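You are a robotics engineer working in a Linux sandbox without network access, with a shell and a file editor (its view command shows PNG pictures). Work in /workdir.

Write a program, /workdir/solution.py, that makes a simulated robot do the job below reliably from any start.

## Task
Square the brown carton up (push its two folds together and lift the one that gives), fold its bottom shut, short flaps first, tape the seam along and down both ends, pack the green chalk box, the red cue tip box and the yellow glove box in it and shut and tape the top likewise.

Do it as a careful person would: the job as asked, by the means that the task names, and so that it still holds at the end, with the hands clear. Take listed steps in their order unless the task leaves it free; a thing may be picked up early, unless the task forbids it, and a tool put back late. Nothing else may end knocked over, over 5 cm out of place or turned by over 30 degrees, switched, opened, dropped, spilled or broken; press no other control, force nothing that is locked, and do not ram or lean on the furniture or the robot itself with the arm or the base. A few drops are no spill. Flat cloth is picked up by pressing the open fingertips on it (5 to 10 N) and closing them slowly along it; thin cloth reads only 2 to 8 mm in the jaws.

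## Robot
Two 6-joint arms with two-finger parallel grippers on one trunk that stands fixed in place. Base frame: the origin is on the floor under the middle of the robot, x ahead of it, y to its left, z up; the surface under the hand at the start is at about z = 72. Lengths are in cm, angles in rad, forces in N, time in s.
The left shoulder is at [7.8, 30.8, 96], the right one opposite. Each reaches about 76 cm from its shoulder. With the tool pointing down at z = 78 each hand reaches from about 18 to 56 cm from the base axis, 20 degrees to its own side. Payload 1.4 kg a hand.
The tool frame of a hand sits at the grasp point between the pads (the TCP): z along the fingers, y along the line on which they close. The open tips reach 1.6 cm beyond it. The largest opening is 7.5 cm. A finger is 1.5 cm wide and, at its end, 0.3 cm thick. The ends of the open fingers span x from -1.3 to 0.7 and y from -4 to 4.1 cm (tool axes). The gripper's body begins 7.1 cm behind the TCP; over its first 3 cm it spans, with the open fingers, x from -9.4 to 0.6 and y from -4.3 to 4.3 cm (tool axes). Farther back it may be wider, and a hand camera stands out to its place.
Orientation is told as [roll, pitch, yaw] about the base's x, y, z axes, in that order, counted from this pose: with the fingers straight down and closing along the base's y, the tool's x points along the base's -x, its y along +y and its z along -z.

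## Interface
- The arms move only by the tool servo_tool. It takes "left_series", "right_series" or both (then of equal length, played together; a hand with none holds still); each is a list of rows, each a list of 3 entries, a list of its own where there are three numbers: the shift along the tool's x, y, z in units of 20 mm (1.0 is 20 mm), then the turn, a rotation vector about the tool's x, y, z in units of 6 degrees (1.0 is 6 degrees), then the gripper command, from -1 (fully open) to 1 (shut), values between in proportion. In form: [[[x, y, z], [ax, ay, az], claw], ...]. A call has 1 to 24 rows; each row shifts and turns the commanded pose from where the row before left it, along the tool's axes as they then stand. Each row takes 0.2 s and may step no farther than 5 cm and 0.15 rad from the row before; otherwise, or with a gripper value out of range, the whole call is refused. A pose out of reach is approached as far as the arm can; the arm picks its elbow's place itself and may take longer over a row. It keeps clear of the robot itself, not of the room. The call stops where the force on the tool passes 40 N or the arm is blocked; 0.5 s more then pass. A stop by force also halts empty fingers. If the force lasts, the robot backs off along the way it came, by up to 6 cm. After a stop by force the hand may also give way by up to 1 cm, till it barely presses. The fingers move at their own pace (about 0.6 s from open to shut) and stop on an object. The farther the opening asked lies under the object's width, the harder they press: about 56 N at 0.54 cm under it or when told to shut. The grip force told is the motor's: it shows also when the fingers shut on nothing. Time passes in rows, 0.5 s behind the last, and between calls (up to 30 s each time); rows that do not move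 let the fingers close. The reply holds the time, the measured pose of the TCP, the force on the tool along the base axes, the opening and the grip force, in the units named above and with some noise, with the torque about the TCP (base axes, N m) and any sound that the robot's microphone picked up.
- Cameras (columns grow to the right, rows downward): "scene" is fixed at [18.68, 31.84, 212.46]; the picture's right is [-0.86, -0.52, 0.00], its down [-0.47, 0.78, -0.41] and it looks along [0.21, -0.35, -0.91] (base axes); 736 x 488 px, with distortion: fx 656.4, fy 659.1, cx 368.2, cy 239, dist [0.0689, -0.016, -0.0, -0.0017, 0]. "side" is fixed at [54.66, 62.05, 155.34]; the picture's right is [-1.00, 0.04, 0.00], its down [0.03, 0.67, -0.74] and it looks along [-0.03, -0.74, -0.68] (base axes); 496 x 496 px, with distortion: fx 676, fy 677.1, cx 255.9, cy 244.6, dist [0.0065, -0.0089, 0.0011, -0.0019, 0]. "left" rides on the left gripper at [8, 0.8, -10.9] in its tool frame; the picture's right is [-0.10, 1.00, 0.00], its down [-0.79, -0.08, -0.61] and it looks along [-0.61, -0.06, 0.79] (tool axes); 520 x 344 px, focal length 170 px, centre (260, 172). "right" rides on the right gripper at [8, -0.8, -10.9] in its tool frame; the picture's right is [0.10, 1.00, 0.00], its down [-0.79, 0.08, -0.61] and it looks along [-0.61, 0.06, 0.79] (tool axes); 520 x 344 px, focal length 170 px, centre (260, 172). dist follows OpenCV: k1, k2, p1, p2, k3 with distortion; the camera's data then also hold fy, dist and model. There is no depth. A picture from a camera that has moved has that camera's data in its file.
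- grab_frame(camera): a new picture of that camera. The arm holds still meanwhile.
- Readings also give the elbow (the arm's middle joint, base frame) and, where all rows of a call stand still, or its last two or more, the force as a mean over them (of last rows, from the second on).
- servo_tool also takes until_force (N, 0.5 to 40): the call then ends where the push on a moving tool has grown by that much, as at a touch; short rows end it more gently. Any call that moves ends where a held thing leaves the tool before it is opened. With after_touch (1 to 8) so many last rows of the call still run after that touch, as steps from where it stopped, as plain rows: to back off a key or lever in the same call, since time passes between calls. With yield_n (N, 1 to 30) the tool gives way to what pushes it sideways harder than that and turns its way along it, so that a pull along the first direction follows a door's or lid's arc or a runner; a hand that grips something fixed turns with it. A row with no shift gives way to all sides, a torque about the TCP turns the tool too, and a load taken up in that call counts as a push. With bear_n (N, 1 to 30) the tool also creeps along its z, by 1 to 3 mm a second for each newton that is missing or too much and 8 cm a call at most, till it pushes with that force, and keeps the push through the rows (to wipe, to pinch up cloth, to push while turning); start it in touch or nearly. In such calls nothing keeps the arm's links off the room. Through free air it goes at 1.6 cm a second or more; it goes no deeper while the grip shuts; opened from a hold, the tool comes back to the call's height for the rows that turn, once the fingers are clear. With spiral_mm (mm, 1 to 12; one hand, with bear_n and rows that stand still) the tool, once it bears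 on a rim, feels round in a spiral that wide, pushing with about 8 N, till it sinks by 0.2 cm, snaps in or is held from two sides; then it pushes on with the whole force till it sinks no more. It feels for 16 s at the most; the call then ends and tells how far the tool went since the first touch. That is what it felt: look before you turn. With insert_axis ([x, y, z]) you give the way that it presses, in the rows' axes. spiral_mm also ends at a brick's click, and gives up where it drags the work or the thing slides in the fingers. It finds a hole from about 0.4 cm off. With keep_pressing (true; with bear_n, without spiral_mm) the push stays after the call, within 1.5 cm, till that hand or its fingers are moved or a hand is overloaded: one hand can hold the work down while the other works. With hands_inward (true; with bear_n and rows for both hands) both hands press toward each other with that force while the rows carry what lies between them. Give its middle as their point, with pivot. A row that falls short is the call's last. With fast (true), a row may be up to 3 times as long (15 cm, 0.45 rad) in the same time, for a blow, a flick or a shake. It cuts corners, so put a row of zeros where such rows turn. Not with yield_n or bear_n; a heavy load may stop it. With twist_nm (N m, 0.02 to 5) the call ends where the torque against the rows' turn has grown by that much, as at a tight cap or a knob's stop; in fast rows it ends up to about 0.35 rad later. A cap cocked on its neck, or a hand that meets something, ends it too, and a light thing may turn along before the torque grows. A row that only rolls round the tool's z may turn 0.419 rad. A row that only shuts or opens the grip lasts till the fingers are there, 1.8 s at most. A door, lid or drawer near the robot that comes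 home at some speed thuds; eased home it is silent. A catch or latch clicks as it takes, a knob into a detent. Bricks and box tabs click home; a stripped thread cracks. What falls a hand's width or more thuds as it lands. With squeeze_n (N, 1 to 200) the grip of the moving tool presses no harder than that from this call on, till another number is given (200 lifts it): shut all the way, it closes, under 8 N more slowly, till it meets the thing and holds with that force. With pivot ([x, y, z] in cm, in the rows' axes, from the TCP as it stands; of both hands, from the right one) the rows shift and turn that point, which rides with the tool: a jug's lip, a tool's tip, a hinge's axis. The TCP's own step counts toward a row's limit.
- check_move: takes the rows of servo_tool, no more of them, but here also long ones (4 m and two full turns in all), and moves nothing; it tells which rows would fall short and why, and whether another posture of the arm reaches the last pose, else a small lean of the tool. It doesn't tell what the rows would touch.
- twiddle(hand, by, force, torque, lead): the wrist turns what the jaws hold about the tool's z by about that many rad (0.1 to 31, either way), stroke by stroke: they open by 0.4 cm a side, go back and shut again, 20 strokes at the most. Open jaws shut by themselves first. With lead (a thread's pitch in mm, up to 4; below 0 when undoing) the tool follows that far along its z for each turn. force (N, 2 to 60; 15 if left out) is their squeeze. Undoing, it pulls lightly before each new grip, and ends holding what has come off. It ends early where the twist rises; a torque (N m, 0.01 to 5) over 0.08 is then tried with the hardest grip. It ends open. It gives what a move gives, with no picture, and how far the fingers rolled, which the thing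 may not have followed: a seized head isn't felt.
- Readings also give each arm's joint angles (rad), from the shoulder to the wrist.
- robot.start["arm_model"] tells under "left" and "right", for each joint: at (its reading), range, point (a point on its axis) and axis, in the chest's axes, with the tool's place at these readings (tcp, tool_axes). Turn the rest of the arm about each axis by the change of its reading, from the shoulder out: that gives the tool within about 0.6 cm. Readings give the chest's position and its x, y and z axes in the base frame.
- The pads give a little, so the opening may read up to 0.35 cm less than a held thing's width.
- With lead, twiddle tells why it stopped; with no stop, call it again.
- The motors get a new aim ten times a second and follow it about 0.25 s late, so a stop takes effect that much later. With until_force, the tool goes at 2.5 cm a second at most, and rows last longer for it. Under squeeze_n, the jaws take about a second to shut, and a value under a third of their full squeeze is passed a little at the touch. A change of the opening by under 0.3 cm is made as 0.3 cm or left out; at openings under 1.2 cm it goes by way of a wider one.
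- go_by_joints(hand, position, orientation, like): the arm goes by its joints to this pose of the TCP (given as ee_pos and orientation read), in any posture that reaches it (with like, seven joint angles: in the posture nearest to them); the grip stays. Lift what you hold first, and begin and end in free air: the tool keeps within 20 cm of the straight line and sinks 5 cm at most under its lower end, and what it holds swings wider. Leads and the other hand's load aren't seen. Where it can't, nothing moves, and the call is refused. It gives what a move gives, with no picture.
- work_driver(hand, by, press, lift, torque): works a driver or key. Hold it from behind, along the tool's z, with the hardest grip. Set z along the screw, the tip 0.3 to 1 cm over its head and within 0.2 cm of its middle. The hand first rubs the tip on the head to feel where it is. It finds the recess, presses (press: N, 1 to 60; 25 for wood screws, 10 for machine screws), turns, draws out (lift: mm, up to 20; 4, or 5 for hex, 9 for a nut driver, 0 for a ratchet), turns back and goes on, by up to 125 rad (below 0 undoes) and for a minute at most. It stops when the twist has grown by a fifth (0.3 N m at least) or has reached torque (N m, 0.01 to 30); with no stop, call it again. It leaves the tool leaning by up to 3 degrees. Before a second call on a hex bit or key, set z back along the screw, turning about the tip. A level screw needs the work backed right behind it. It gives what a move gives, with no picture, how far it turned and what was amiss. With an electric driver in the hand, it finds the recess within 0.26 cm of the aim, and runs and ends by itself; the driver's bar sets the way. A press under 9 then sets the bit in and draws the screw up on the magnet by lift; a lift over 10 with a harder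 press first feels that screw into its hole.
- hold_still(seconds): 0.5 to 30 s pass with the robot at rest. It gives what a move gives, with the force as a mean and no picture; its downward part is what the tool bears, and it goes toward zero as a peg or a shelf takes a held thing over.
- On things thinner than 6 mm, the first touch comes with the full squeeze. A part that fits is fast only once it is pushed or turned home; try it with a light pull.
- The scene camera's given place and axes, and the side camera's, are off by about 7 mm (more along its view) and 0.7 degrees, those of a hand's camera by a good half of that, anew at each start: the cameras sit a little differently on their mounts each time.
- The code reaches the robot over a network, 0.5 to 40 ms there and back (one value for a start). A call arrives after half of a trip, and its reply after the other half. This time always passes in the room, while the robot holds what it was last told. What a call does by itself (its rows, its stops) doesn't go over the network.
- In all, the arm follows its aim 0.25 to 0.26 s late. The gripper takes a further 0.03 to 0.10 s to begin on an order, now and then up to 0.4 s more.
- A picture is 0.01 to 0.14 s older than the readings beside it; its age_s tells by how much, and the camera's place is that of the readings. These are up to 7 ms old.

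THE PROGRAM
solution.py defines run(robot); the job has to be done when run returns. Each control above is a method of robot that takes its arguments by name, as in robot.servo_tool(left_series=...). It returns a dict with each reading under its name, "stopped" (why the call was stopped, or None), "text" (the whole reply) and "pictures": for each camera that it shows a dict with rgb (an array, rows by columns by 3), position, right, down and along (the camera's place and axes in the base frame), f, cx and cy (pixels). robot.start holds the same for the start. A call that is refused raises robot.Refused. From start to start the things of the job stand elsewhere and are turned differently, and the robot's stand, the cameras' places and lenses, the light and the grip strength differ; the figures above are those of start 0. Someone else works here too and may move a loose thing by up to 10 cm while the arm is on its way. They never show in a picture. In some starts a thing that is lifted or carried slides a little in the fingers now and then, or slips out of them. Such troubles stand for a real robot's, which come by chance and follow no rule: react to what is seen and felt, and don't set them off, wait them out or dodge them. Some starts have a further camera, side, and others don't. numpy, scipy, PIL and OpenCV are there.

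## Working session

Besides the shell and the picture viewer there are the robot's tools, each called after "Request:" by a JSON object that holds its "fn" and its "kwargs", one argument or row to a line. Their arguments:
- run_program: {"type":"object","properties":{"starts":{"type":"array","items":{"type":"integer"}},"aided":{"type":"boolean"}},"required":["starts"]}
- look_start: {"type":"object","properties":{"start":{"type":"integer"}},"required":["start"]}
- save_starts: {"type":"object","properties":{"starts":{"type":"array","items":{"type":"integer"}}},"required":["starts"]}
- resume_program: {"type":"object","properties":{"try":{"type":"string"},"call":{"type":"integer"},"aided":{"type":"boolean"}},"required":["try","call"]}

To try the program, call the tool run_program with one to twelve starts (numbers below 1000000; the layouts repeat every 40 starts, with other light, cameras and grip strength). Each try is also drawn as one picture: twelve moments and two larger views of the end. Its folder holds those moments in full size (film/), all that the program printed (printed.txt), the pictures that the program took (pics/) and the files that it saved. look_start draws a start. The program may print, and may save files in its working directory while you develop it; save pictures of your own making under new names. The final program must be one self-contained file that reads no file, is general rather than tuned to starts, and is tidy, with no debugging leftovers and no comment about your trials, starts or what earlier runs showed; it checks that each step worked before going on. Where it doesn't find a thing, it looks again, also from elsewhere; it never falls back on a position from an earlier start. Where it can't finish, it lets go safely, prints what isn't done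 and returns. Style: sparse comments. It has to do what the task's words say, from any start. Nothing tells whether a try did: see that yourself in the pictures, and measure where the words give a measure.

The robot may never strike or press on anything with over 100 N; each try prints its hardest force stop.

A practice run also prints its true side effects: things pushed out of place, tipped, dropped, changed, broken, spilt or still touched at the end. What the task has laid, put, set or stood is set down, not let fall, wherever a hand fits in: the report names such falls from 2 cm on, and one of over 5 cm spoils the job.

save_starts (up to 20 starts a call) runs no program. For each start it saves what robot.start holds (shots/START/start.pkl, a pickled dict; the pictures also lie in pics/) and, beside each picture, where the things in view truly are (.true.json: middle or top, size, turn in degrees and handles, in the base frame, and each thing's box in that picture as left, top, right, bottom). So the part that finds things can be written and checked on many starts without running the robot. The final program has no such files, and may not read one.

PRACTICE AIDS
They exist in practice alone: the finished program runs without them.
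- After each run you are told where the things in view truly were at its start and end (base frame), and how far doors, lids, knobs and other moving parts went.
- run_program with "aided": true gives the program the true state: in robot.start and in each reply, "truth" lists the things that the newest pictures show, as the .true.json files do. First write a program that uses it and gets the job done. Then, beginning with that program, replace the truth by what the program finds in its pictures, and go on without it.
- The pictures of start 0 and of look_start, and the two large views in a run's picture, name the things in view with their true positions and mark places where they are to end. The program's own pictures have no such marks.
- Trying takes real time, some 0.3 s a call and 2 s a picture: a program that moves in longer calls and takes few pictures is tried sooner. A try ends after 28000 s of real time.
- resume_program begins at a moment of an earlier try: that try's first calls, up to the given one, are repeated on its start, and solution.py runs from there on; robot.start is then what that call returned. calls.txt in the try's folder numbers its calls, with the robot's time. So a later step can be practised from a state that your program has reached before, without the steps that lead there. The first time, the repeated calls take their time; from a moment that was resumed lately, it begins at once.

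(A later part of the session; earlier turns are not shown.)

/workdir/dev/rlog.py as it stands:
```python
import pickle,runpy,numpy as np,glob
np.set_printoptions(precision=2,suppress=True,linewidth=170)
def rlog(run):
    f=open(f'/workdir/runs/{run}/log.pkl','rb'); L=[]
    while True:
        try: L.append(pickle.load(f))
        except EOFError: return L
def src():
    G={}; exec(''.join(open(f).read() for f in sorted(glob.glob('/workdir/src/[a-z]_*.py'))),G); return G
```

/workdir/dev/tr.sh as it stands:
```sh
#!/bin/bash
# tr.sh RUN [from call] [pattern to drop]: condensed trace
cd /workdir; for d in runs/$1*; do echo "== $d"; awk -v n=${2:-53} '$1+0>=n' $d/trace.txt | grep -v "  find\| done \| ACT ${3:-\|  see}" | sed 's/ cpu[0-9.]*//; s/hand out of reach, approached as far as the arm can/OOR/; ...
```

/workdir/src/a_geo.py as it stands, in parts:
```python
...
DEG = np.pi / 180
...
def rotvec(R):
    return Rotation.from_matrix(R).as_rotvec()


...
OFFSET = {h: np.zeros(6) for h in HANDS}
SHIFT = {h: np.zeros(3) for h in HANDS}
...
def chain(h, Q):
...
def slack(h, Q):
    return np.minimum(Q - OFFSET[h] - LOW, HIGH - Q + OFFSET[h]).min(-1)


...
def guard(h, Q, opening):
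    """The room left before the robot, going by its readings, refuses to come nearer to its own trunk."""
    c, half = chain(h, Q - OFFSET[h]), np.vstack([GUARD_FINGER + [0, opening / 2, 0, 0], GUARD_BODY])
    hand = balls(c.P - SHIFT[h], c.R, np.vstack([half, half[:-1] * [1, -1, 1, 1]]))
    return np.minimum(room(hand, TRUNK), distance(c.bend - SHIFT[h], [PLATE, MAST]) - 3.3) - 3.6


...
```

```bash
cd /workdir; cat src/f_steps.py
```

```text
# ---------------------------------------------------------------- opening the carton

# A step as planned: the least room it leaves, where the hands begin, the action, and the room that a lone hand takes.
Plan = namedtuple('Plan', 'room ready act sweep cost', defaults=(NOTHING, 0))
FREE = Way(force=0 * Z)


def lone(options, ready, act):
    return Plan(options.room[0], ready, act, np.vstack([hulls[0] for hulls in options.hulls]), options.cost[0])


def better(plans):
    return max(plans, key=lambda plan: worth(plan.room) - plan.cost)


def dragging(carton, goal, blocks):
    """Both hands press on the flat carton and draw it toward a pose."""
    options, tracks = {}, {}
    poses, up = [carton.but(x) for x in [carton.x[:3]] + carton.toward(goal, 4)], 15 * np.sin(carton.x[3] * DEG) * Z
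    for h, along in (('left', (-8, -3, 2)), ('right', (12, 17, 22))):
        R = tacky(cone(-Z, (15, 35, 55), 8))
        i, s, t = combinations(range(len(R)), along, (-3.5, 3.5))
        spots = np.c_[s, t, np.interp(s, [-11, 4], [.8, 1.3])]
        tracks[h] = R[i], [tcp(place(pose.at, pose.axes, spots), R[i], -Z) for pose in poses]
        options[h] = rate(h, [Stage(P + 1.2 * Z, R[i], blocks, 0, -9 * Z) for P in tracks[h][1][::2]],
                          .03 * abs(s - 7.5 + 12 * -SIDE[h]) + R[i, 2, 2] + 1)
    *picks, spare = pair(options['left'], options['right'], [(k, k) for k in range(3)])
    tracks = {h: (tracks[h][0][i], np.array(tracks[h][1])[:, i]) for h, i in zip(HANDS, picks)}

    def act(arms):
        arms.move(step=1, **{h: Way(P[0] + Z) for h, (_, P) in tracks.items()})
        arms.move(step=.4, **{h: Way(P[0], force=-9 * Z) for h, (_, P) in tracks.items()})
        arms.move(step=.7, **{h: [Way(q, force=-9 * Z + 4.5 * (q - p) / max(norm(q - p), .5)) for p, q in zip(P, P[1:])]
                              for h, (_, P) in tracks.items()})
        arms.move(**{h: [Way(force=-6 * Z), Way(P[-1] + Z, force=0 * Z), Way(P[-1] + 4 * Z + up)] for h, (_, P) in tracks.items()})
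        return poses[-1]

    return Plan(spare, {h: Way(P[0] + 3 * Z + up, R, 0) for h, (R, P) in tracks.items()}, act)


def near_fold(carton, angle):
    e = carton.axes[:, 0]
    return carton.at + 11 * e + .4 * Z + 15 * tilted(e, Z, angle)


def strength(h, P, R, push):
    """How hard a hand can push before its joints lag too far."""
    return MOST_LEAD / norm(spring(h, chain(h, joints(h, P, R)[0]), push + 0 * P), axis=-1)


def shoved(carton):
    return carton.but(carton.x[:2] + 1.8 * carton.axes[:2, 0])


def squaring(flat, blocks, higher=0, squeeze=32):
    """The left fingertips shove the carton against the right ones, and these lift the fold that gives.

    That takes least force with the tips' leading edges level with the creases. So the tips stand on the table, leaning
    as far as puts those edges there, and the right ones then stay in the notch that opens at their fold."""
    carton, (e, t, _) = shoved(flat), flat.axes.T
    L = cone(-Z, (25, 35, 45, 55), 24)
    lead, low, vague = nose(L, e, .8)
    far = carton.at - 11 * e + low[:, None] * Z - lead
    bears = strength('left', far, L, e) + 5
    stop = rate('left', [Stage(far - 3.8 * e + Z, L, blocks), Stage(far - e + Z, L, blocks + carton.but(85, 3).blocks(), 0, 24 * e)],
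                10 * np.maximum(abs(low - .38) - .06, 0) + 8 * vague + np.maximum(squeeze - bears, 0) / 3)
    lean, side, roll = combinations((12, 18, 24, 30, 36), np.arange(-40, 41, 10), np.arange(0, 360, 15))
    R = {a: frame(tilted(tilted(-Z, -e, np.interp(a, [20, 60], [1, 0]) * (lean - 12) + 12), t, side), x=tilted(-t, -e, roll))
         for a in (2, 14, 20, 30, 40, 55, 70, 82)}
    lead, over, vague = nose(R[2], -e, 1.3)
    close, edge = carton.at + 26 * e + over[:, None] * Z - lead, apply(np.swapaxes(R[2], 1, 2), lead)
    P = {a: near_fold(carton, a) - .2 * Z * (a > 25) - apply(R[a], edge) for a in R}
    pushes = strength('right', P[14], R[14], -e)
    lift = rate('right', [Stage(close + .8 * Z, R[2], blocks), Stage(P[14], R[14], blocks, 0, -28 * e)]
                + [Stage(P[a], R[a], blocks) for a in (40, 82)],
                8 * vague + 10 * np.maximum(abs(over - .92 - higher) - .05, 0) + abs(side) / 100
                + np.maximum(squeeze - pushes, 0) / 3)
    i, j, spare = pair(stop, lift, [(0, 0)] + [(1, k) for k in range(4)])
    first, folds = {'left': L[i], 'right': R[2][j]}, {'left': far[i], 'right': close[j]}
    feet, squeeze = {'left': far[i] - 3.8 * e, 'right': close[j]}, min(squeeze, bears[i], pushes[j])

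    def act(arms):
        def given():
            tips = [p + Q @ (first[h].T @ (carton.at + s * e - folds[h])) for h, s in (('left', -11), ('right', 26))
                    for p, Q in [arms.pose(h)]]
            return 37 - norm(tips[0] - tips[1])

        def press(up, left, right):
            arms.move(step=.5, left=Way(force=left * e - 6 * Z), right=Way(start + up * Z, force=-right * (e + .08 * Z)))

        def arc(*stations):
            pushes = [f * unit(carton.at - 11 * e - near_fold(carton, a)) for a, f in stations]
            arms.move(step=1, left=[Way(force=-.9 * (push @ e) * e - 5 * Z) for push in pushes],
                      right=[Way(P[a][j] + start - close[j], R[a][j], force=push) for (a, _), push in zip(stations, pushes)])

        arms.move(step=1, **{h: Way(p + 1.6 * Z) for h, p in feet.items()})
        arms.move(step=.3, **{h: Way(p + .1 * Z, force=-4 * Z) for h, p in feet.items()})
        error = {h: arms.pose(h)[0] - p for h, p in feet.items()}
        if max(abs(error[h][2]) for h in HANDS) > 1.2:
            raise Trouble('a fingertip has not come down on the table')
        shove = far[i] + error['left'] * Z + (error['right'] @ e) * e
        arms.move(step=.4, left=[Way(shove, force=4 * e - 4.5 * Z), Way(force=11 * e - 5 * Z)], right=[Way(), Way(force=-3 * e - 4 * Z)])
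        start = arms.pose('right')[0] - .5 * e
        arms.move(left=Way(force=13 * e - 5 * Z), right=Way(start, force=-13 * e - 4 * Z))
        before = given()
        if before > 3.5:
            raise Trouble('a fingertip has slipped over its fold')
        press(1.5, 15, 17)
        press(3, 20, 24)
        more = [np.clip(37 - norm(arms.read[h + '_force']), 0, max(squeeze - 24, 0)) for h in HANDS]
        press(3, 20 + more[0], 24 + more[1])
        arms.wait(2.5)
        arc((20, 22), (30, 15), (40, 12))
        if not 1.4 < given() - before < 6:
            arms.move(step=1, left=[Way(), FREE], right=[Way(start + .5 * Z, first['right'], force=-10 * e), FREE])
            raise Trouble('the folds do not give')
        arc((55, 9), (70, 7), (82, 5))
        arms.wait(3)
        arc((70, 2), (55, 1), (40, 0))
        arms.move(left=Way(far[i] - 2.3 * e + 3 * Z, force=0 * Z), right=Way(P[30][j] + 3.5 * e, R[40][j]))
        return carton.but(30, 3)

    cost = stop.cost[stop.index == i][0] + lift.cost[lift.index == j][0]
    corners = np.array([near_fold(carton, a) - 12.55 * t for a in range(25, 70, 4)])
    return Plan(min(spare, max(2.2 - .6 * cost, -1), 2 * distance(corners, [PLATE]).min() - 1), {h: Way(feet[h] + 4 * Z, first[h], 0) for h in HANDS}, act)


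def on_end_wall(carton, R, angle, gap):
    """The TCP for a finger that leans on the near end wall, or on the fold above it while the wall overhangs."""
    e = carton.axes[:, 0]
    finger = np.maximum(angle, np.arctan2(-R[..., 2, 2], -R[..., 2] @ e) / DEG)
    return tcp(near_fold(carton, angle) - 1.8 * tilted(e, Z, finger) + gap * tilted(-Z, e, finger), R)


def overfolding(carton, blocks):
    """The left hand pins a flap while the right one pushes the walls past square, so that they stay square."""
    (e, t, _), rest = carton.axes.T, min(carton.x[3], 80)
    L, off = near(frame(t - Z, x=e), 32)
    i, along = combinations(range(len(L)), (-2, 1, 4))
    L, pins = L[i], tcp(carton.at + along[:, None] * e - 11.2 * t + .4 * Z, L[i], -Z)
    walls = blocks + carton.but(rest, 3).blocks()
    pin = rate('left', [Stage(pins + 1.2 * Z - 5 * L[..., 2], L, walls),
                        Stage(pins + 1.2 * Z, L, walls + carton.but(137, 3).blocks(), 0, -10 * Z)], off[i] + abs(along - 1) / 15)
    lean, side, roll = combinations((9, 20, 30), np.arange(-30, 31, 10), (-15, 0, 15, 30, 45))
    R = frame(tilted(tilted(-Z, -e, lean), t, side), x=tilted(-t, -e, roll))
    push = rate('right', [Stage(on_end_wall(carton, R, a, gap), R, blocks + carton.but(a, 3).blocks())
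                          for a, gap in ((rest, 3), (90, 2), (112, 2), (135, 2))], lean / 60 + abs(side) / 50 + abs(roll) / 90)
    i, j, spare = pair(pin, push, [(0, 0)] + [(1, k) for k in range(4)])
    L, pin, R = L[i], pins[i], R[j]

    def arc(angles, force):
        return [Way(on_end_wall(carton, R, a, .5), force=force * tilted(Z, -e, max(a, 90))) for a in angles]

    def act(arms):
        arms.move(step=1.2, left=Way(pin + Z), right=Way(on_end_wall(carton, R, rest, 1)))
        arms.move(step=.4, left=Way(pin, force=-10 * Z))
        arms.move(step=1.2, right=arc(np.linspace(rest + 5, 135, 12), 3))
        arms.wait(6)
        arms.move(step=1.5, right=arc(range(125, 74, -10), 0) + [Way(on_end_wall(carton, R, 75, 3) + 2 * Z)])
        arms.move(left=[Way(pin + Z, force=0 * Z), Way(pin + Z - 5 * L[:, 2])])
        return carton.but(87, 3)

    return Plan(spare, {'left': Way(pin + Z - 5 * L[:, 2], L, 0), 'right': Way(on_end_wall(carton, R, rest, 3), R, 0)}, act)


def carry(arms, h, ways):
    """Pinch a flap at the first way, take it through the others and let go."""
    arms.move(step=1.5, **{h: ways[0]})
    arms.grip(h, 0, 25)
    if arms.width(h) > 1.5:
        raise Trouble('the fingers have not closed on the flap')
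    arms.move(step=1, swing=.06, **{h: ways[1:-2]})
    arms.move(step=.5, swing=.05, **{h: ways[-2:]})
    arms.grip(h, 3.5)
    arms.withdraw(h)


def standing_up(carton, goal, blocks, safe):
    """One hand takes an end flap, tips the carton up, bottom uppermost, and drags it square toward the goal.

    With the fingers' linkage uppermost the hand has to lean far, or that would run into the flap above."""
    (e, t, _), plans = carton.axes.T, []
    corners = SIGNS[:, 1:] * [11.4, 12.55, 7.7] @ carton.axes.T
    edges = np.vstack([(corners + corners[np.arange(8) ^ k]) / 2 for k in (0, 1, 2, 4)])
    for h in HANDS:
        g, whole = SIDE[h], wrap(goal[2] - carton.x[2], 180)
        yaws = np.unique(np.r_[whole * np.linspace(0, 1, 6), (whole - 180 * np.sign(whole)) * np.linspace(0, 1, 6)])
        k, yaw, share, aside = combinations(range(5), yaws, (1, .5, 0), (0, -4, 4))
        lean, flip = vec(30, 45, 60, 60, 68)[k], vec(1, 1, 1, -1, -1)[k]
        R = frame(tilted(-Z, t, lean), y=flip[:, None] * e)
        pinch = g * 11 * e + 7 / np.tan(carton.x[3] * DEG) * e - 9.6 * t - .7 * Z
        end = carton.at + share[:, None] * (vec(*goal[:2], TABLE) - carton.at) + aside[:, None] * t
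        drag = g * np.cross(heading(carton.x[2] + yaw), Z)

        def pose(angle, at, up):
            Q = turn(Z, yaw * np.clip((angle - 40) / 50, 0, 1)) @ turn(-e, angle)
            return at + (12.55 * np.sin(angle * DEG) + 7.7 * np.cos(angle * DEG) + up) * Z, Q

        poses = [pose(a, carton.at + (end - 4 * drag - carton.at) * a / 90, max(a - 78, 0) / 8) for a in range(0, 91, 10)]
        poses += [pose(90, end - 4 * drag, 0), pose(90, end + 2 * drag, 0)]
        P, Rs = [m + Q @ pinch for m, Q in poses], [Q @ R for _, Q in poses]
        swept = np.concatenate([place(m, Q, edges) for m, Q in poses[2::2] + poses[-1:]], 1)
        cost = (norm(end[:, :2] - goal[:2], axis=1) / 2 + abs(wrap(yaw - whole, 180)) / 8 + vec(.5, 0, .5, 2, 1.5)[k]
                + 15 * intrusion(swept, blocks[1:] + [PLATE]) + 30 * np.maximum(-safe(swept[:, -len(edges):]), 0))
        options = rate(h, [Stage(P[0] - 7 * R[..., 2], R, blocks + carton.blocks(), 5)]
                       + [Stage(P[n], Rs[n], blocks) for n in (0, 3, 6, 9, 10, 11)], cost, 1)
        i = options.index[0]
        ways = [Way(p[i], Q[i]) for p, Q in zip(P, Rs)]

        def act(arms, h=h, ways=ways, x=(*end[i, :2], goal[2] + wrap(yaw[i] - whole, 180))):
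            carry(arms, h, ways)
            return carton.tipped().but(x)

        plans.append(lone(options, {h: Way(ways[0].p - 7 * R[i, :, 2], R[i], 5)}, act))
    return better(plans)


def shifting(carton, goal, blocks, safe):
    """One hand takes a standing flap and drags the carton toward the goal, at last in the way that squares it."""
    plans, whole, goal = [], wrap(goal[2] - carton.x[2], 180), vec(*goal[:2], TABLE)
    flaps = [k for k in range(4) if abs(carton.x[4 + k]) < 25]
    squares = 0 if carton.upright or carton.x[4:6].min() > 30 else -1 if carton.x[3] > 5 else 1
    for h in HANDS:
        for k in flaps:
            d = carton.side(k)[0]
            lean, flip, share, turned = combinations(np.arange(-60, 61, 15), (1, -1), (1, .6, .3, 0), np.linspace(0, 1, 5))
            R = frame(tilted(-Z, np.cross(d, Z), lean), y=flip[:, None] * d)
            pinch = tcp(carton.on_flap(k, carton.x[4 + k], 4.5, .1)[0], R) - carton.at
            end, yaw = carton.at + share[:, None] * (goal - carton.at), whole * turned
            drag = turn(Z, yaw) @ np.cross(d, Z) * squares * (1.5 if k < 2 else -1)
            poses = [(carton.at + (end - 4 * drag - carton.at) * u, turn(Z, yaw * u)) for u in np.linspace(0, 1, 5)]
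            poses += [(end + u * drag, turn(Z, yaw)) for u in (0, 1.5)]
            P, Rs = [m + apply(Q, pinch) for m, Q in poses], [Q @ R for _, Q in poses]
            passed = [np.c_[m[:, :2], carton.x[2] + bearing(Q[..., 0])] for m, Q in poses[1:]]
            cost = (norm(end - goal, axis=1) / 2 + abs(yaw - whole) / 8 + abs(lean) / 60 + 2 * abs(squares) * (k < 2)
                    + 15 * carton.meeting(passed, blocks[1:]) + 30 * np.maximum(-safe(carton.outline(passed[-1])), 0))
            options = rate(h, [Stage(P[0] - back * R[..., 2], R, blocks + carton.blocks(), 4.5) for back in (5, 0)]
                           + [Stage(P[n], Rs[n], blocks) for n in (2, 4, 6)], cost, 1)
            i = options.index[0]
            ways = [Way(p[i], Q[i]) for p, Q in zip(P, Rs)]

            def act(arms, h=h, ways=ways, x=(*end[i, :2], carton.x[2] + yaw[i])):
                carry(arms, h, ways)
                return carton.but(x)

            plans.append(lone(options, {h: Way(ways[0].p - 5 * R[i, :, 2], R[i], 4.5)}, act))
    if not plans:
        raise Trouble('no flap stands up to drag the carton by')
    return better(plans)


# ---------------------------------------------------------------- folding and taping

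def bend(arms, h, d, at, first=0, backed=True):
    """Push a flap in along its arc, as hard as its crease asks for; the other hand bears against that."""
    force = 4
    for angle in np.linspace(first, 90, 2 + int(85 - first) // 15)[1:]:
        way, face, along = at(angle), tilted(d, Z, angle), tilted(Z, -d, angle)
        push = -face if way.force is None else way.force
        for _ in range(4):
< truncated lines 263-394 >
...s()

    def gun(along, up, pitch, forward=0, down=0):
        point, R = top + along * u + up * Z, frame(-v, x=tilted(-u, -Z, pitch)) @ hold[1]
        return Way(point - R @ roller, R, None, forward * u - down * Z, point)

    path = ((-15, 1, 84), (-14.5, -3.3, 84), (-12.5, 1.6, 84), (-5, 1.6, 78), (0, 1.6, 68), (4, 1.6, 60), (9, 1.6, 50),
            (13, 1, 46), (12.6, -3, 46), (12.6, -3, 64), (15.5, -3, 64), (16.5, 7, 64))
    right = rate('right', [Stage(*gun(*at)[:2], blocks + [PLATE], 2, 0 * Z, gun_load(hold).balls) for at in path])
    twist, lean, flip = combinations(np.arange(-40, 41, 10), np.arange(-50, 51, 10), (1, -1))
    across = heading(bearing(v) + twist)
    A, B = frame(tilted(-Z, np.cross(across, Z), lean), y=flip[:, None] * across), tacky(cone(-Z, (25, 35, 45, 55)))
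    a, b = tcp(top + 7 * u, A, -Z), tcp(top + 2 * u + 5.5 * v, B, -Z)
    beside = rate('left', [Stage(b + 3 * Z, B, shut), Stage(b + 1.2 * Z, B, shut, 0, -20 * Z)], B[:, 2, 2] + 1, 200)
    j, _, second = pair(beside, right, [(0, 3), (0, len(path) - 1)] + [(1, k) for k in range(3, len(path))])
    B, b, swing = B[j], b[j], rotvec(np.swapaxes(A, 1, 2) @ B[j])
    both = rate('left', [Stage(a + 6.5 * Z, A, shut, 6), Stage(a + 1.2 * Z, A, shut, 6, -16 * Z)]
                + [Stage(a + k * (b - a) + 3 * Z, A @ turn(swing, k / DEG), shut) for k in (.25, .5, .75)],
                abs(twist) / 50 + abs(lean) / 80 + (abs(A[:, 2, 0]) > .55) + norm(swing, axis=1) / 4, 150)
    i, _, first = pair(both, right, [(0, 0), (0, 3), (2, 3), (3, 3), (4, 3)] + [(1, k) for k in range(4)])
    A, a, slant = A[i], a[i], np.cos(twist[i] * DEG)
    wide = np.clip((17.3 - 15 * np.sin(carton.x[6:].min() * DEG)) / slant, 5, 7.5)

    def act(arms):
        def roll(*places):
            arms.move(step=.6, right=[gun(*at) for at in places])
            p, R = arms.pose('right')
            return (p + R @ roller - top) @ np.array([u, Z]).T

        arms.move(step=.7, left=[Way(a + 2 * Z), Way(a, None, 5 / slant, -4 * Z), Way(force=-16 * Z)])
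        if arms.pose('left')[0][2] > a[2] + 1.5:
            raise Trouble('the long flaps do not go down')
        wall = roll((-14.5, -3.3, 84), (-12.6, -3.3, 84), (-12.6, -3.3, 84, 4.5), (-12.6, -.8, 84, 4.5))[0]
        for height in np.arange(0, 3.7, .4):
            along, up = roll((-12.6, height, 84, 4.5))
            if along > wall + 1.1:
                break
        level = roll((along + .5, up, 82, 0, 4), (along + .5, up, 82, 0, 7))[1]
        if level < -.3:
            raise Trouble('the roller has not come up onto the carton')
        level = np.clip(level, .8, 2.2)
        roll((-5, level, 78, 1, 7))
        arms.move(left=[Way(a + 3 * Z + v, force=0 * Z), Way(b + 2.5 * Z, B, 0)])
        arms.move(step=.6, left=[Way(b, force=-3 * Z), Way(force=-20 * Z)])
        roll((9, level, 50, 1, 7), (11, level, 46, 1, 5), (12.4, level, 46, 0, 3), (13.2, level - .6, 46, 0, 1),
             (13, level - 2, 46, 0, 1), (12.6, level - 2.2, 46, -4.5), (12.6, level - 4.6, 46, -4.5, 1))
        roll(*((12.7, level - 4.6, pitch, -4.5, 1) for pitch in (52, 58, 64)))
        carton.x[6:] = 90
        roll((15.5, level - 4.6, 64))
        with suppress(Trouble):
            arms.move(left=Way(b + 3 * Z, force=0 * Z))
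            arms.move(step=1.5, right=gun(16.5, 7, 64))

    return Plan(min(first, second), {'left': Way(a + 7 * Z, A, wide), 'right': gun(*path[0])}, act)


def taking(gun, blocks):
    R, P = gun.axes @ HOLD[1], gun.at + gun.axes @ HOLD[0]
    options = rate('right', [Stage(P + 7 * Z, R, blocks, 6.5), Stage(P + .6 * Z, R, blocks, 6.5), Stage(P, R, blocks[1:], 6.5),
                             Stage(P + 9 * Z, R, blocks + [PLATE], 2, 0 * Z, gun_load(HOLD).balls)])

    def act(arms):
        arms.move(step=1.5, right=Way(P + 1.5 * Z))
        arms.move(step=.5, right=Way(P))
        if arms.pose('right')[0][2] > P[2] + 1.3:
            raise Trouble('a finger has come down on the gun')
        arms.grip('right', 0)
        if not 1.2 < arms.width('right') < 2.6:
            raise Trouble('the fingers have not closed on the handle')
        arms.load['right'] = gun_load(HOLD)._replace(thing=gun, origin=Way(P, R, 5))
        arms.move(step=1, right=Way(P + 9 * Z))

    return lone(options, {'right': Way(P + 7 * Z, R, 6.5)}, act)


def press_and_drag(arms, h, p, shift, force=7):
    arms.move(step=1, **{h: Way(p + .8 * Z)})
    arms.move(step=.4, **{h: Way(p, force=-3 * Z)})
    if arms.pose(h)[0][2] < p[2] - 1.3:
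        raise Trouble('the fingertip has missed what it was to press on')
    arms.move(step=.9, **{h: [Way(force=-force * Z), Way(force=force * (.45 * unit(shift) - Z)), Way(p + shift)]})
    arms.move(**{h: [Way(force=-5 * Z), Way(p + shift + .7 * Z, force=0 * Z), Way(p + shift + 3 * Z)]})


def astray(gun, poses, goal, blocks):
    """The cost of a way on which the gun meets things or does not come to the goal."""
    return (norm(gun.middle(poses[-1]) - gun.middle(goal), axis=1) / 2 + ((poses[-1][:, 2] - goal[2]) / 20) ** 2
            + 20 * gun.meeting(poses, blocks[1:], .5))


def nudging(gun, goal, blocks):
    """Two fingertips press on the roll and drag the gun toward a pose."""
    way, out, lean, share, turned = combinations(np.arange(0, 360, 22.5), (0, 3.3, -3.3), (-28, -14, 0, 14, 28),
                                                 (1, .85, .7, .5, .25), (1, .6, .2))
    R = frame(tilted(-Z, heading(way), lean), x=heading(way))
    press = tcp(out[:, None] * heading(way) + 5.4 * Z, R, -Z)
    poses = [gun.x + u * np.c_[share, share, turned] * (goal - gun.x) for u in np.linspace(0, 1, 5)]
    Q = [turn(Z, x[:, 2] - gun.x[2]) for x in poses]
    P, R = [x * [1, 1, 0] + TABLE * Z + apply(q, press) for x, q in zip(poses, Q)], [q @ R for q in Q]
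    options = rate('right', [Stage(P[0] + 3 * Z, R[0], blocks + gun.blocks(), 6)]
                   + [Stage(P[k], R[k], blocks, 6, -8 * Z) for k in (0, 2, 4)],
                   astray(gun, poses, goal, blocks) + abs(out) / 3 + abs(lean) / 40, 1)
    ways = [Way(p[options.index[0]], r[options.index[0]]) for p, r in zip(P, R)]

    def act(arms):
        arms.move(step=1, right=Way(ways[0].p + Z))
        arms.move(step=.4, right=ways[0]._replace(force=-8 * Z))
        arms.move(step=.8, swing=.06, right=[b._replace(force=-8 * Z + 3 * (b.p - a.p) / max(norm(b.p - a.p), 1))
                                             for a, b in zip(ways, ways[1:])])
        arms.move(right=[Way(force=-5 * Z), Way(ways[-1].p + Z, force=0 * Z), Way(ways[-1].p + 3 * Z)])
        return gun.but(poses[-1][options.index[0]])

    return lone(options, {'right': Way(ways[0].p + 3 * Z, ways[0].R, 6)}, act)


def hauling(gun, goal, blocks):
    """Where the roll is out of reach, a fingertip presses on the roller's end; the gun trails it and turns as it must."""
    R, start, arm = tacky(cone(-Z, (0, 20, 35), 12)), gun.at + gun.axes @ ROLLER + 2.6 * Z, gun.axes @ (ROLLER - BALANCE) * [1, 1, 0]
    way, far, i = combinations(np.arange(0, 360, 22.5), (3, 5, 8), range(len(R)))
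    R, shift = R[i], far[:, None] * heading(way)
    yaw = gun.x[2] + np.cross(arm, shift)[:, 2] / (arm @ arm + 49) / DEG
    poses, P = np.c_[(start + shift - spin(2, yaw * DEG) @ ROLLER)[:, :2], yaw], tcp(start, R, -Z)
    under = np.maximum(3 - (abs(poses[:, :2] - PLATE[0, :2]) - PLATE[1:3].sum(0)[:2]).max(1), 0) * (goal[0] > gun.x[0] + 4)
    cost = astray(gun, [poses], goal, blocks) + 2 * under + 2 * R[:, 2, 2] + 4
    options = rate('right', [Stage(P + 2.5 * Z, R, blocks), Stage(P + Z, R, blocks + gun.blocks(), 0, -8 * Z),
                             Stage(P + shift, R, blocks, 0, -8 * Z)], cost, 1)
    i = options.index[0]

    def act(arms):
        press_and_drag(arms, 'right', P[i], shift[i])
        return gun.but(poses[i])

    return lone(options, {'right': Way(P[i] + 2.5 * Z, R[i], 0)}, act)


# The stations of the axle: along the carton, above the table, the carton's tilt, and the push downward.
SWING = (5, 12.3, 0, 0), (6, 17.5, 20, 0), (7, 21.8, 60, 0), (6.5, 21.5, 90, 0), (5.5, 16.6, 90, 0)
TOPPLE = ((-4.6, 16, 0, 0), (-4.6, 16, 0, 2), (-12, 16.1, 26, 2), (-17, 14.4, 44, 1), (-20.3, 11.8, 60, 0), (-21.5, 7.5, 79, 0),
          (-13, 6.3, 84, 0), (-13, 4.3, 90, 0))


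def rolling(carton, blocks):
    """Two fingertips hold the carton by its long walls, like an axle, and roll it on by a quarter turn.

    From its flaps it is lifted and swings onto an end wall; from there it is tipped over that wall's edge."""
    u, v, options, found = carton.axes[:, 0], -carton.axes[:, 1], {}, {}
    path, long, high = (SWING, 11.4, 9.1) if isinstance(carton, Standing) else (TOPPLE, 9.1, 11.4)
    body = block((high - path[0][1]) * Z - path[0][0] * u, long * u, 7.8 * v, high * Z)

    def axle(station):
        return carton.at + station[0] * u + station[1] * Z

    def hand(R, follow, out, station, gap):
        R = turn(v, follow * station[2]) @ R
        return tcp(axle(station) + (7.8 + gap) * out, R, -out), R

    for h in HANDS:
        out = -SIDE[h] * v
        aside, lean, roll, follow = combinations(np.arange(-55, 56, 11), (-20, -12, 0, 8), np.arange(0, 360, 15), (-.4, 0, .3))
        R = turn(out, roll) @ frame(-out, x=Z) @ spin(1, lean * DEG) @ spin(0, aside * DEG)
        stages = [Stage(*hand(R, follow, out, station, gap), blocks + [body @ turn(v, station[2]).T + np.outer((1, 0, 0, 0), axle(station))],
                        0, -14 * out * (gap < 3)) for gap, stations in ((1, path), (3, (path[0], path[-1]))) for station in stations]
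        cost = abs(aside) / 100 + abs(lean + 12) / 20 + abs(follow) - follow / 2
        options[h], found[h] = rate(h, stages, cost, 100), (R, follow, out)
    *picks, spare = pair(options['left'], options['right'], [(k, k) for k in range(len(path))])
    found = {h: (R[i], follow[i], out) for (h, (R, follow, out)), i in zip(found.items(), picks)}

    def at(station, force, gap=0):
        return {h: Way(*hand(R, follow, out, station, gap), 0, -force * out - station[3] * Z) for h, (R, follow, out) in found.items()}

    def act(arms):
        arms.move(step=1, **at(path[0], 0, .5))
        for station in path:
            arms.move(step=.7, rows=3, **at(station, 14))
            if sum((arms.goal(h)[0] - arms.pose(h)[0]) @ found[h][2] for h in HANDS) > 2.2:
                raise Trouble('the carton has slipped from the fingertips')
        arms.move(step=.7, **at(path[-1], 0, 3))
        return carton.tipped()

    return Plan(spare, at(path[0], 0, 3), act)


# ---------------------------------------------------------------- the boxes

def sliding(box, goal, blocks):
    """A fingertip presses on a box and drags it; it presses behind the middle lest the box tip over."""
    shift, plans = vec(*goal[:2], TABLE) - box.at, []
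    pull, R = unit(shift), tacky(cone(-Z, (0, 20, 35, 45, 55, 65), 24))
    P = tcp(box.at + box.height * Z - 1.3 * box.axes[:, 1] * np.clip(2 * pull @ box.axes[:, 1], -1, 1), R, -Z)
    for h in HANDS:
        options = rate(h, [Stage(P + 2.5 * Z, R, blocks), Stage(P + Z, R, blocks + box.blocks(), 0, -7 * Z)]
                       + [Stage(P + u * shift, R, blocks, 0, -7 * Z + 3 * pull) for u in (.5, 1)], 2 * R[:, 2, 2] + 2, 1)
        i = options.index[0]

        def act(arms, h=h, p=P[i]):
            press_and_drag(arms, h, p, shift, box.pressure)
            return box.but(goal[:2])

        plans.append(lone(options, {h: Way(P[i] + 2.5 * Z, R[i], 0)}, act))
    return better(plans)


def grasps(box, flip, lean, offset):
    """Poses of a hand that takes a box by its long sides."""
    along = flip[:, None] * box.axes[:, 0]
    return box.at + (box.height - .2) * Z + offset[:, None] * along, frame(tilted(-Z, along, lean), x=along)


def picking(options, h, box, p, R, then):
    """The plan for picking a box up; its action tells the hand and what is to follow."""
    def act(arms):
        arms.move(step=1.2, **{h: Way(p)})
        arms.grip(h, 0, 15)
        if not 2.3 < arms.width(h) < 6.3:
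            raise Trouble(f'the fingers have not closed on the {box.name}')
        spine = (box.at + box.height / 2 * Z - p + np.outer((-1, 0, 1), box.axes[:, 0]) * (box.size[0] / 2 - 2)) @ R
        arms.load[h] = Load(1.5, spine[1], np.c_[spine, [3.1] * 3], box, Way(p, R, 7.5))
        arms.move(step=1.5, **{h: Way(p + 6 * Z)})
        return h, *then

    return lone(options, {h: Way(p + 5 * Z, R, 7.5)}, act)


def lifting(box, goal, blocks):
    """A hand takes a box up so that it can set it down at the goal."""
    flip, turned, lean, offset = combinations((1, -1), (0, 180), np.arange(-40, 41, 10), (-2, 0, 2))
    (grasp, G), Q, plans = grasps(box, flip, lean, offset), turn(Z, goal[2] + turned - box.x[2]), []
    P, R = vec(*goal[:2], TABLE) + apply(Q, grasp - box.at), Q @ G
    for h in HANDS:
        options = rate(h, [Stage(p + up * Z, r, blocks, 7.5) for p, r in ((grasp, G), (P, R)) for up in (0, 7)],
                       abs(lean) / 30 + abs(offset) / 8, 1)
        i = options.index[0]
        plans.append(picking(options, h, box, grasp[i], G[i], [Way(P[i], R[i], 7.5)]))
    return better(plans)


# How far from the middle line and how high each box is to lie: two side by side, and the third across them.
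SLOTS = {'green': (3.1, .8), 'red': (-3.1, .8), 'yellow': (0, 3.8)}


def packing(carton, box, blocks):
    """A hand takes a box up so that it can lower it into the carton."""
    u, v, (aside, floor), plans = carton.side(0)[0], carton.side(2)[0], SLOTS[box.paint], []
    choices = (((-40, -30, -20, -10, 0, 10), (-2.5, 0, 2.5), (-2.4, -1.2, 0, 1.2, 2.4), (0, .5, 1)) if aside
               else ((-5, 0, 10), (2.9, 3.5), (0,), (0, 1)))
    flip, way, lean, offset, along, slant = combinations((1, -1), (1, -1), *choices)
    b, down = way[:, None] * (u if aside else v), tilted(-Z, np.sign(aside) * v, 10 if aside else 0)
    (grasp, G), R = grasps(box, flip, lean, offset), frame(tilted(down, b, lean), x=b)
    centre = apply(np.swapaxes(G, 1, 2), box.at + box.height / 2 * Z - grasp)
    slot = carton.at + aside * v + along[:, None] * u + (floor + box.height / 2 + (.9 if aside else .5)) * Z + .3 * b * (not aside)
    rise = down / down[2] - (slant * np.tan(lean * DEG))[:, None] * b
    heights = np.linspace(0, 19 - floor, 6)
    P = [slot + k * rise - apply(R, centre) for k in heights]
    corners = np.stack([slot + k * rise + end * box.size[0] / 2 * b for k in heights[:-1] for end in (1, -1)], 1)
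    cost = (abs(lean) / 30 + abs(offset) / 8 + abs(along) / 5
            + 30 * np.maximum((1 if aside else .4) - distance(corners, carton.blocks()[:8]).min(1), 0))
    walls = blocks + carton.blocks()[:8]
    for h in HANDS:
        options = rate(h, [Stage(grasp + up * Z, G, walls, 7.5) for up in (5, 0)]
                       + [Stage(p, R, walls, box.size[1]) for p in P], cost, 1)
        i = options.index[0]
        plans.append(picking(options, h, box, grasp[i], G[i], [[Way(p[i], R[i]) for p in P[::-1]]]))
    return better(plans)
```

```bash
cd /workdir; cat dev/mv.py; cat dev/tail.py | head -80; sed -n 310,316p runs/103_start91/calls.txt | cut -c1-300
```

```text
"""mv.py RUN first last: each call's end pose, error, force, opening"""
import sys; from rlog import *
G=src(); globals().update(G)
L=rlog(sys.argv[1]); a,b=int(sys.argv[2]),int(sys.argv[3]); rd={}
for n,kind,k,r in L:
    if kind=='glance': OFFSET.update(k['OFFSET']); SHIFT.update(k['SHIFT'])
    if kind=='servo_tool': rd=r; rows=max(len(v) for kk,v in k.items() if 'series' in kk)
    if a<=n<=b and kind=='state':
        for h,(aim,sent,drag,w,ang,wt) in k.items():
            if sys.argv[4:] and h!=sys.argv[4]: continue
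            g,c=chain(h,aim),chain(h,ang); f=lambda v:' '.join('%.1f'%x for x in v)
            print(n,h[0],'r%d'%rows,'aim',f(g.P),'off',f(c.P-g.P),'z',' '.join('%.2f'%x for x in g.R[:,2]),'x',' '.join('%.2f'%x for x in g.R[:,0]),'F',f(w[:3]),'read',' '.join('%.0f'%x for x in rd[h+'_force']),'o%.1f'%rd[h+'_opening'])


# ================================================================ dev tail: trace, truth comparison, checkpoints
import pickle,time,os,glob,traceback
np.set_printoptions(precision=1,suppress=True,linewidth=200)
GL=globals()
def fm(x): return '['+' '.join('%.1f'%v for v in np.ravel(x))+']'
class Logged:
    def __init__(s,r):
        s.r=r; s.start=r.start; s.Refused=r.Refused; s.n=0; s.t=r.start.get('t',0); s.f=open('log.pkl','wb'); s.tr=open('trace.txt','w'); s.T={}; s.see(r.start); s.shots=[]
    def say(s,*a): print('%4d %5.0f'%(s.n,s.t),*a,file=s.tr,flush=True)
    def see(s,r):
        t=r.get('truth') or []
        for o in (t['things'] if isinstance(t,dict) else t): s.T[o['name']]=dict(o,call=s.n)
    def dump(s,*a): pickle.dump(a,s.f); s.f.flush()
    def __getattr__(s,name):
        def call(**k):
            r=getattr(s.r,name)(**k); s.n+=1; s.see(r); s.t=r.get('t',s.t)
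            s.dump(s.n,name,k,{a:b for a,b in r.items() if a not in('pictures','truth','text')})
            odd=[(key,v) for key,v in r.items() if 'out of reach' in key or key in('stopped','heard') and v]
            if odd: s.say('     !',str(odd)[:260])
            return r
        return call
def true_x(thing,T):
    if isinstance(thing,Box):
        o=[v for k,v in T.items() if k.startswith(thing.paint) and k.endswith('box') and k.split()[1] in('chalk','cue','glove')][0]
        return vec(*o['centre'][:2],thing.x[2]+wrap(o['yaw']-thing.x[2],180)),'z%.1f tilt%d'%(o['centre'][2]-72,o['tilt']),o['call']
    if isinstance(thing,Gun):
        g=T['red tape gun']; return vec(*(vec(*g['centre'])+spin(2,g['yaw']*DEG)@[3.75,.85,0])[:2],g['yaw']),'z%.1f tilt%d'%(g['centre'][2]-72,g['tilt']),g['call']
    f,b=T['brown carton'],T['brown carton back wall']; now=180-b['now']
    if isinstance(thing,Lying): return vec(*f['centre'][:2],f['yaw'],now),'tilt%d'%f['tilt'],min(f['call'],b['call'])
    if isinstance(thing,Toppled):
        m=(vec(*f['centre'])+b['centre'])/2; w=vec(*f['centre'])-b['centre']; yaw=thing.x[2]+wrap(bearing(w)+90-thing.x[2],180)
        return vec(*m[:2],yaw),'z%.1f tilt%d'%(m[2]-72,f['tilt']),min(f['call'],b['call'])
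    m=(vec(*f['centre'])+b['centre'])/2; phi=thing.x[2]+wrap(f['yaw']-thing.x[2],180); w=vec(*f['centre'])-b['centre']; w*=np.sign(w@heading(phi-90)); a=[np.nan]*4
    for k,o in T.items():
        if k.endswith(('top' if thing.upright else 'bottom')+' flap'):
            d=vec(*o['pivot'])-m
            a[(0 if d@heading(phi)>0 else 1) if k.split()[2] in('left','right') else (2 if d@heading(phi-90)>0 else 3)]=o['now']
    return vec(*m[:2],phi,wrap(bearing(w)-phi+90),*a),'z%.1f tilt%d'%(m[2]-72,f['tilt']),min(f['call'],b['call'])
def versus(L,thing):
    try: x,more,call=true_x(thing,L.T); return 'err %s %s%s'%(fm(thing.x-x),more,' (old %d)'%call if call<L.n-3 else '')
    except Exception as e: return ''
class Saver(pickle.Pickler):
    def persistent_id(s,o):
        if isinstance(o,type) and GL.get(o.__name__) is o and o.__module__==Job.__module__: return o.__name__
        if isinstance(o,Logged): return 'robot'
class Loader(pickle.Unpickler):
    def persistent_load(s,k): return s.robot if k=='robot' else GL[k]
def instrument(L,job):
    def wrapm(cls,name,f): old=getattr(cls,name); setattr(cls,name,lambda *a,**k:f(old,*a,**k))
    def shoot(old,e,cam):
        v=old(e,cam); v.n=L.n; L.dump(L.n,'view',dict(v.__dict__,rgb=cv2.imencode('.png',v.rgb)[1]),None); return v
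    wrapm(Eyes,'shoot',shoot)
    def play(old,a,*x,**k):
        try: return old(a,*x,**k)
        finally: L.dump(L.n,'state',{h:(a.aim[h],a.sent[h],a.drag[h],a.wrench[h],a.angles(h),a.load[h].weight) for h in x[0]},None)
    wrapm(Arms,'play',play)
    fits=[]; oldfit=GL['fit']
    def newfit(*a,**k): r=oldfit(*a,**k); fits.append(r); return r
    GL['fit']=newfit
    def glance(old,b,thing,*a,**k):
        fits.clear(); before=thing.x.copy(); t=time.process_time(); r=old(b,thing,*a,**k)
        L.say('  see',thing.name,'None' if r is None else 'off%.1f'%r,fm(thing.x),versus(L,thing),*('f%.2f/%.1f'%(f.fill,f.seen) for f in (fits if len(fits)<3 else [fits[0],fits[-1]])),'cpu%.1f'%(time.process_time()-t))
        L.dump(L.n,'glance',dict(cls=type(thing).__name__,d=dict(thing.__dict__),before=before,args=a,blocks=b.blocks(thing),white=b.white,T=L.T,OFFSET=dict(OFFSET),SHIFT=dict(SHIFT)),r); return r
    wrapm(Bench,'glance',glance)
    def find(old,b,thing,*a):
        fits.clear(); r=old(b,thing,*a); L.say('  find',thing.name,fm(thing.x),versus(L,thing),'f%.2f/%.1f'%fits[-1][1:3] if fits else ''); return r
    wrapm(Bench,'find',find)
    def identify(old,b,*s):
        of=GL['fit']; seen=[]
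        def f2(si,shape,x,sp,*a,**k):
            r=of(si,shape,x,sp,*a,**k)
            if sp[0]==3: L.say('  hyp',type(shape.__self__).__name__,fm(r.x),'f%.2f/%.1f s%.0f'%r[1:])
            return r
        GL['fit']=f2
        try: return old(b,*s)
        finally: GL['fit']=of
    wrapm(Bench,'identify',identify)
    def perform(old,j,thing,planner):
310 601.0 s servo_tool
311 602.7 s servo_tool
312 607.2 s servo_tool
313 609.4 s servo_tool
314 613.8 s servo_tool
315 617.1 s servo_tool
316 617.1 s grab_frame
```

```bash
cd /workdir; cat > /tmp/a.py <<'E'
from rlog import *
G=src(); globals().update(G)
np.set_printoptions(precision=2,suppress=True,linewidth=200)
L=rlog('103_start91')
for n,kind,k,r in L:
    if kind=='glance': OFFSET.update(k['OFFSET']); SHIFT.update(k['SHIFT'])
    if 309<=n<=313 and kind=='servo_tool': print(n,{a:b for a,b in r.items() if not a.startswith('left') and 'chest' not in a})
    if 309<=n<=313 and kind=='state' and 'right' in k:
        aim,sent,drag,w,ang,wt=k['right']; c=chain('right',sent); print('  sent',c.P-SHIFT['right'],sent,'guard',guard('right',sent+OFFSET['right'],6),'slack',slack('right',sent))
E
dev/py /tmp/a.py | cut -c1-600; sed -n '/^def guard/,/^def /p' src/a_geo.py
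```

```text
309 {'stopped': None, 't': 600.0, 'right_ee_pos': [17.83, -42.19, 81.71], 'right_orientation': [-0.018, -0.028, -0.41], 'right_force': [0.7, 1.5, 2.2], 'right_moment': [0.02, 0.11, 0.06], 'right_opening': 5.96, 'right_grip_force': 0.1, 'right_joint angles': [-0.716, -0.026, 0.0, 2.552, 0.585, 1.58, -0.304], 'right_elbow': [6.98, -30.9, 122.41], "right joints allow a turn about the tool's z of": [0.349, -0.524]}
  sent [ 17.72 -42.05  81.45] [-0.74 -0.02  2.56  0.57  1.56 -0.29] guard 0.01647772789001456 slack 0.4986298299291296
310 {'stopped': None, 't': 601.0, 'right_ee_pos': [17.75, -42.07, 79.98], 'right_orientation': [-0.009, -0.023, -0.422], 'right_force': [1.3, 0.5, 3.1], 'right_moment': [-0.02, 0.17, 0.06], 'right_opening': 5.96, 'right_grip_force': 0.1, 'right_joint angles': [-0.721, 0.04, 0.0, 2.581, 0.496, 1.573, -0.298], 'right_elbow': [8.29, -32.01, 122.39], "right joints allow a turn about the tool's z of": [0.0, -0.524]}
  sent [ 17.73 -42.05  79.47] [-0.74  0.05  2.59  0.47  1.56 -0.29] guard 0.1451326847076415 slack 0.46310707742323126
311 {'stopped': None, 't': 602.7, 'right_ee_pos': [17.95, -42.26, 79.91], 'right_orientation': [-0.012, -0.033, -0.422], 'right_force': [1.9, 0.7, 2.8], 'right_moment': [0.0, 0.12, 0.05], 'right_opening': 5.96, 'right_grip_force': 0.0, 'right_joint angles': [-0.721, 0.04, 0.0, 2.583, 0.483, 1.573, -0.298], 'right_elbow': [8.29, -32.01, 122.39], "right joints allow a turn about the tool's z of": [0.0, -0.524]}
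  sent [ 17.89 -41.93  78.  ] [-0.74  0.11  2.62  0.38  1.55 -0.29] guard 0.030074024200439364 slack 0.4362383719304072
312 {'stopped': None, 't': 607.2, 'right_ee_pos': [34.59, -46.34, 79.41], 'right_orientation': [0.047, -0.087, -0.964], 'right_force': [-5.7, 2.1, 1.3], 'right_moment': [0.02, -0.07, 0.03], 'right_opening': 5.96, 'right_grip_force': 0.0, 'right_joint angles': [-0.576, 0.499, 0.0, 1.972, 0.571, 1.56, 0.387], 'right_elbow': [18.3, -38.01, 119.2], "right joints allow a turn about the tool's z of": [1.571, -2.618]}
  sent [ 34.83 -46.03  77.77] [-0.57  0.55  1.97  0.53  1.55  0.4 ] guard 10.506915473937989 slack 1.022072728552621
313 {'stopped': None, 't': 609.4, 'right_ee_pos': [33.36, -45.6, 83.46], 'right_orientation': [0.021, -0.033, -0.968], 'right_force': [0.2, -1.8, -3.5], 'right_moment': [-0.03, -0.07, 0.06], 'right_opening': 5.96, 'right_grip_force': 0.1, 'right_joint angles': [-0.574, 0.417, 0.0, 1.915, 0.771, 1.564, 0.394], 'right_elbow': [16.61, -36.9, 120.09], "right joints allow a turn about the tool's z of": [1.571, -2.618]}
  sent [ 33.55 -45.49  83.06] [-0.57  0.42  1.93  0.74  1.56  0.39] guard 12.368498229980469 slack 0.8149056020617785
def guard(h, Q, opening):
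    """The room left before the robot, going by its readings, refuses to come nearer to its own trunk."""
    c, half = chain(h, Q - OFFSET[h]), np.vstack([GUARD_FINGER + [0, opening / 2, 0, 0], GUARD_BODY])
    hand = balls(c.P - SHIFT[h], c.R, np.vstack([half, half[:-1] * [1, -1, 1, 1]]))
    return np.minimum(room(hand, TRUNK), distance(c.bend - SHIFT[h], [PLATE, MAST]) - 3.3) - 3.6


def tcp(point, R, push=None):
```

```bash
cd /workdir; cat > /tmp/a.py <<'E'
from rlog import *
G=src(); globals().update(G)
np.set_printoptions(precision=2,suppress=True,linewidth=200)
for s in (80,81,82,83,89,90,91,92):
    L=rlog('103_start%d'%s); last={}; out={0:[],1:[]}; big=[]
    for n,kind,k,r in L:
        if kind=='glance': OFFSET.update(k['OFFSET']); SHIFT.update(k['SHIFT'])
        if kind=='state':
            for h,v in k.items(): last[h]=(n,v)
        if kind=='glance':
            for h,(m,(aim,sent,drag,w,ang,wt)) in list(last.items()):
                g,c=chain(h,aim),chain(h,ang); e=norm(c.P-g.P); a=norm(rotvec(g.R.T@c.R))/DEG
                out[int(wt>0)].append((e,a))
                if e>.8 or a>3.5: big.append('%d%s:%.1f/%.0f'%(m,h[0],e,a))
            last={}
    print(s,[np.percentile(out[k],[50,90,100],axis=0).T.ravel() for k in (0,1) if out[k]],' '.join(big))
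E
dev/py /tmp/a.py | cut -c1-700; sed -n '/^def rate/,/^def pair/p' src/a_geo.py
```

```text
80 [array([0.19, 0.35, 1.13, 0.51, 1.09, 2.  ])] 186r:1.1/2
81 [array([0.31, 0.91, 1.5 , 0.69, 1.32, 3.39]), array([0.3 , 0.31, 0.31, 0.87, 0.87, 0.87])] 382r:0.9/2 392l:1.1/0 398r:1.5/3 402l:1.2/1 407l:1.2/1 418l:1.2/1 432l:1.2/1 437l:0.9/1 452l:0.9/1 483l:0.9/2 489l:0.9/1 510l:0.8/1 527l:0.8/1 537l:0.8/1 547l:0.9/1 577l:0.9/1 590l:1.2/2 603l:1.1/2 616l:1.1/2
82 [array([0.26, 0.58, 1.  , 0.55, 0.93, 2.37]), array([0.39, 0.39, 0.39, 0.97, 0.97, 0.97])] 949l:1.0/1
83 [array([0.25, 0.42, 0.65, 0.53, 0.83, 1.19]), array([0.45, 0.46, 0.46, 0.63, 0.78, 0.82])] 
89 [array([0.28, 0.54, 1.04, 0.62, 1.07, 1.57]), array([0.23, 0.31, 0.33, 0.56, 0.7 , 0.74])] 116r:1.0/1 478l:0.9/1
90 [array([0.28, 0.89, 2.75, 0.65, 2.1 , 5.11]), array([0.31, 0.32, 0.32, 0.77, 0.9 , 0.94])] 178r:0.9/2 194r:0.9/2 289r:0.8/1 419r:0.8/1 423r:1.0/2 508r:1.7/2 513r:1.0/4 528r:2.1/2 540r:1.8/2 544r:2.8/2 577r:1.8/3 576l:0.9/3 581r:2.1/3 708l:2.2/5 713l:2.6/4
91 [array([0.25, 1.25, 7.81, 0.66, 1.6 , 8.53]), array([0.48, 0.48, 0.48, 0.84, 0.84, 0.84])] 315r:1.5/1 319r:1.6/1 328r:1.4/1 332r:1.6/1 342r:1.4/2 346r:1.7/1 356r:1.6/1 360r:1.7/1 370r:1.7/1 374r:1.6/1 384r:1.6/1 388r:1.7/1 398r:1.8/1 740r:3.5/7 811r:3.0/3 830r:7.8/8 840r:2.8/3 856r:1.2/1 875l:1.2/2 881l:0.9/2 882r:1.4/1 894l:0.9/2 899r:2.5/1 911l:0.8/2 917l:0.9/2 923r:4.4/9 934r:0.9/2 999l:0.8/2
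92 [array([0.23, 0.44, 0.78, 0.67, 1.05, 1.83]), array([0.42, 0.48, 0.5 , 0.87, 1.01, 1.05])] 
def rate(h, stages, cost=0, keep=60):
    """Rank candidate hand poses (the first axis of each stage) by cost and by the least room they leave."""
    n = max(len(s.P) if s.P.ndim > 1 else 1 for s in stages)
    found = [joints(h, np.broadcast_to(s.P, (n, 3)), np.broadcast_to(s.R, (n, 3, 3))) for s in stages]
    index, cost = np.arange(n), cost + np.zeros(n)
    spare = np.minimum(3, 10 * np.min([margin for _, margin in found], 0))

    def prune(most):
        order = np.argsort(cost[index] - worth(spare))[:most]
        order = order[spare[order] > min(0, spare[order].max() - .5)]
        return index[order], spare[order]

    led = []
    index, spare = prune(n)
    for s, (Q, _) in zip(stages, found):
        led.append(Q.copy())
        if s.force.any():
            led[-1][index] += spring(h, chain(h, Q[index]), s.force)
            spare = np.minimum(spare, np.minimum(10 * slack(h, led[-1][index]), guard(h, led[-1][index], s.opening)) + .5)
        spare = np.minimum(spare, guard(h, Q[index], s.opening))
    for s, (Q, _) in zip(stages, found):
        index, spare = prune(1500)
        c = chain(h, Q[index])
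        spare = np.minimum(spare, np.minimum(room(links(c), s.blocks), 3 * room(skin(c, s.opening, s.held), s.blocks)))
    index, spare = prune(keep)
    return Options(index, spare, cost[index], [hull(chain(h, Q[index]), s.opening, s.held) for s, Q in zip(stages, led)])


def pair(first, second, together):
```

```bash
cd /workdir; for s in 81 90 91; do echo $s $(grep go_by runs/103_start$s/calls.txt | cut -d' ' -f1); grep -c -i refus runs/103_start$s/calls.txt; done; dev/tr.sh 103_start90 400 | cut -c1-190 | head -70
```

```text
81 3 5 393
0
90 3 5 230 232 610 612
0
91 3 5 407 575 583 667 876 912
0
== runs/103_start90
 403 778 plan sliding left room3.0
 407 782 plan sliding left room2.8
 417 801 plan picking right room0.6
 422 807 plan picking right room0.7
 426 808 plan picking left room0.2
 436 841 TROUBLE the green box has not gone in
 452 868 plan picking right room0.7
 466 901 STEP 7 packing the red box
 471 907 plan picking left room1.7
 485 941 STEP 8 packing the yellow box
 490 948 plan sliding left room2.8
 506 974 plan picking right room0.4
 516 989 plan picking right room0.4
 526 1017 STEP 9 folding its top shut
 526 1017 plan shifting right room3.0
 531 1023 plan shifting right room3.0
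 543 1045 plan folding_shorts left right room2.7
 569 1085 TROUBLE the fingers do not get over an end wall
 580 1099 plan folding_shorts left right room3.0
 604 1134 ! [('stopped', 'stopped in row 2 (left hand): the held thing left the tool')]
 616 1154 plan folding_long left right room2.5
 640 1197 plan folding_long right left room2.7
 663 1237 STEP 10 taping its top
 669 1248 plan taking right room2.7
 678 1263 plan taping left right room1.1
 686 1283 ! [('heard', 'rip')]
 688 1284 ! [('heard', 'rip')]
 689 1288 ! [('heard', 'rip')]
 690 1290 ! [('heard', 'rip')]
 694 1305 ! [('heard', 'rip, rip, rip')]
 695 1311 ! [('heard', 'rip, rip')]
 696 1314 ! [('heard', 'rip')]
 697 1317 ! [('heard', 'snap')]
 712 1343 STEP 11 putting the tape gun back
 717 1351 plan nudging right room3.0
 730 1370 STEP 12 drawing the hands back
 732 1376 END
```

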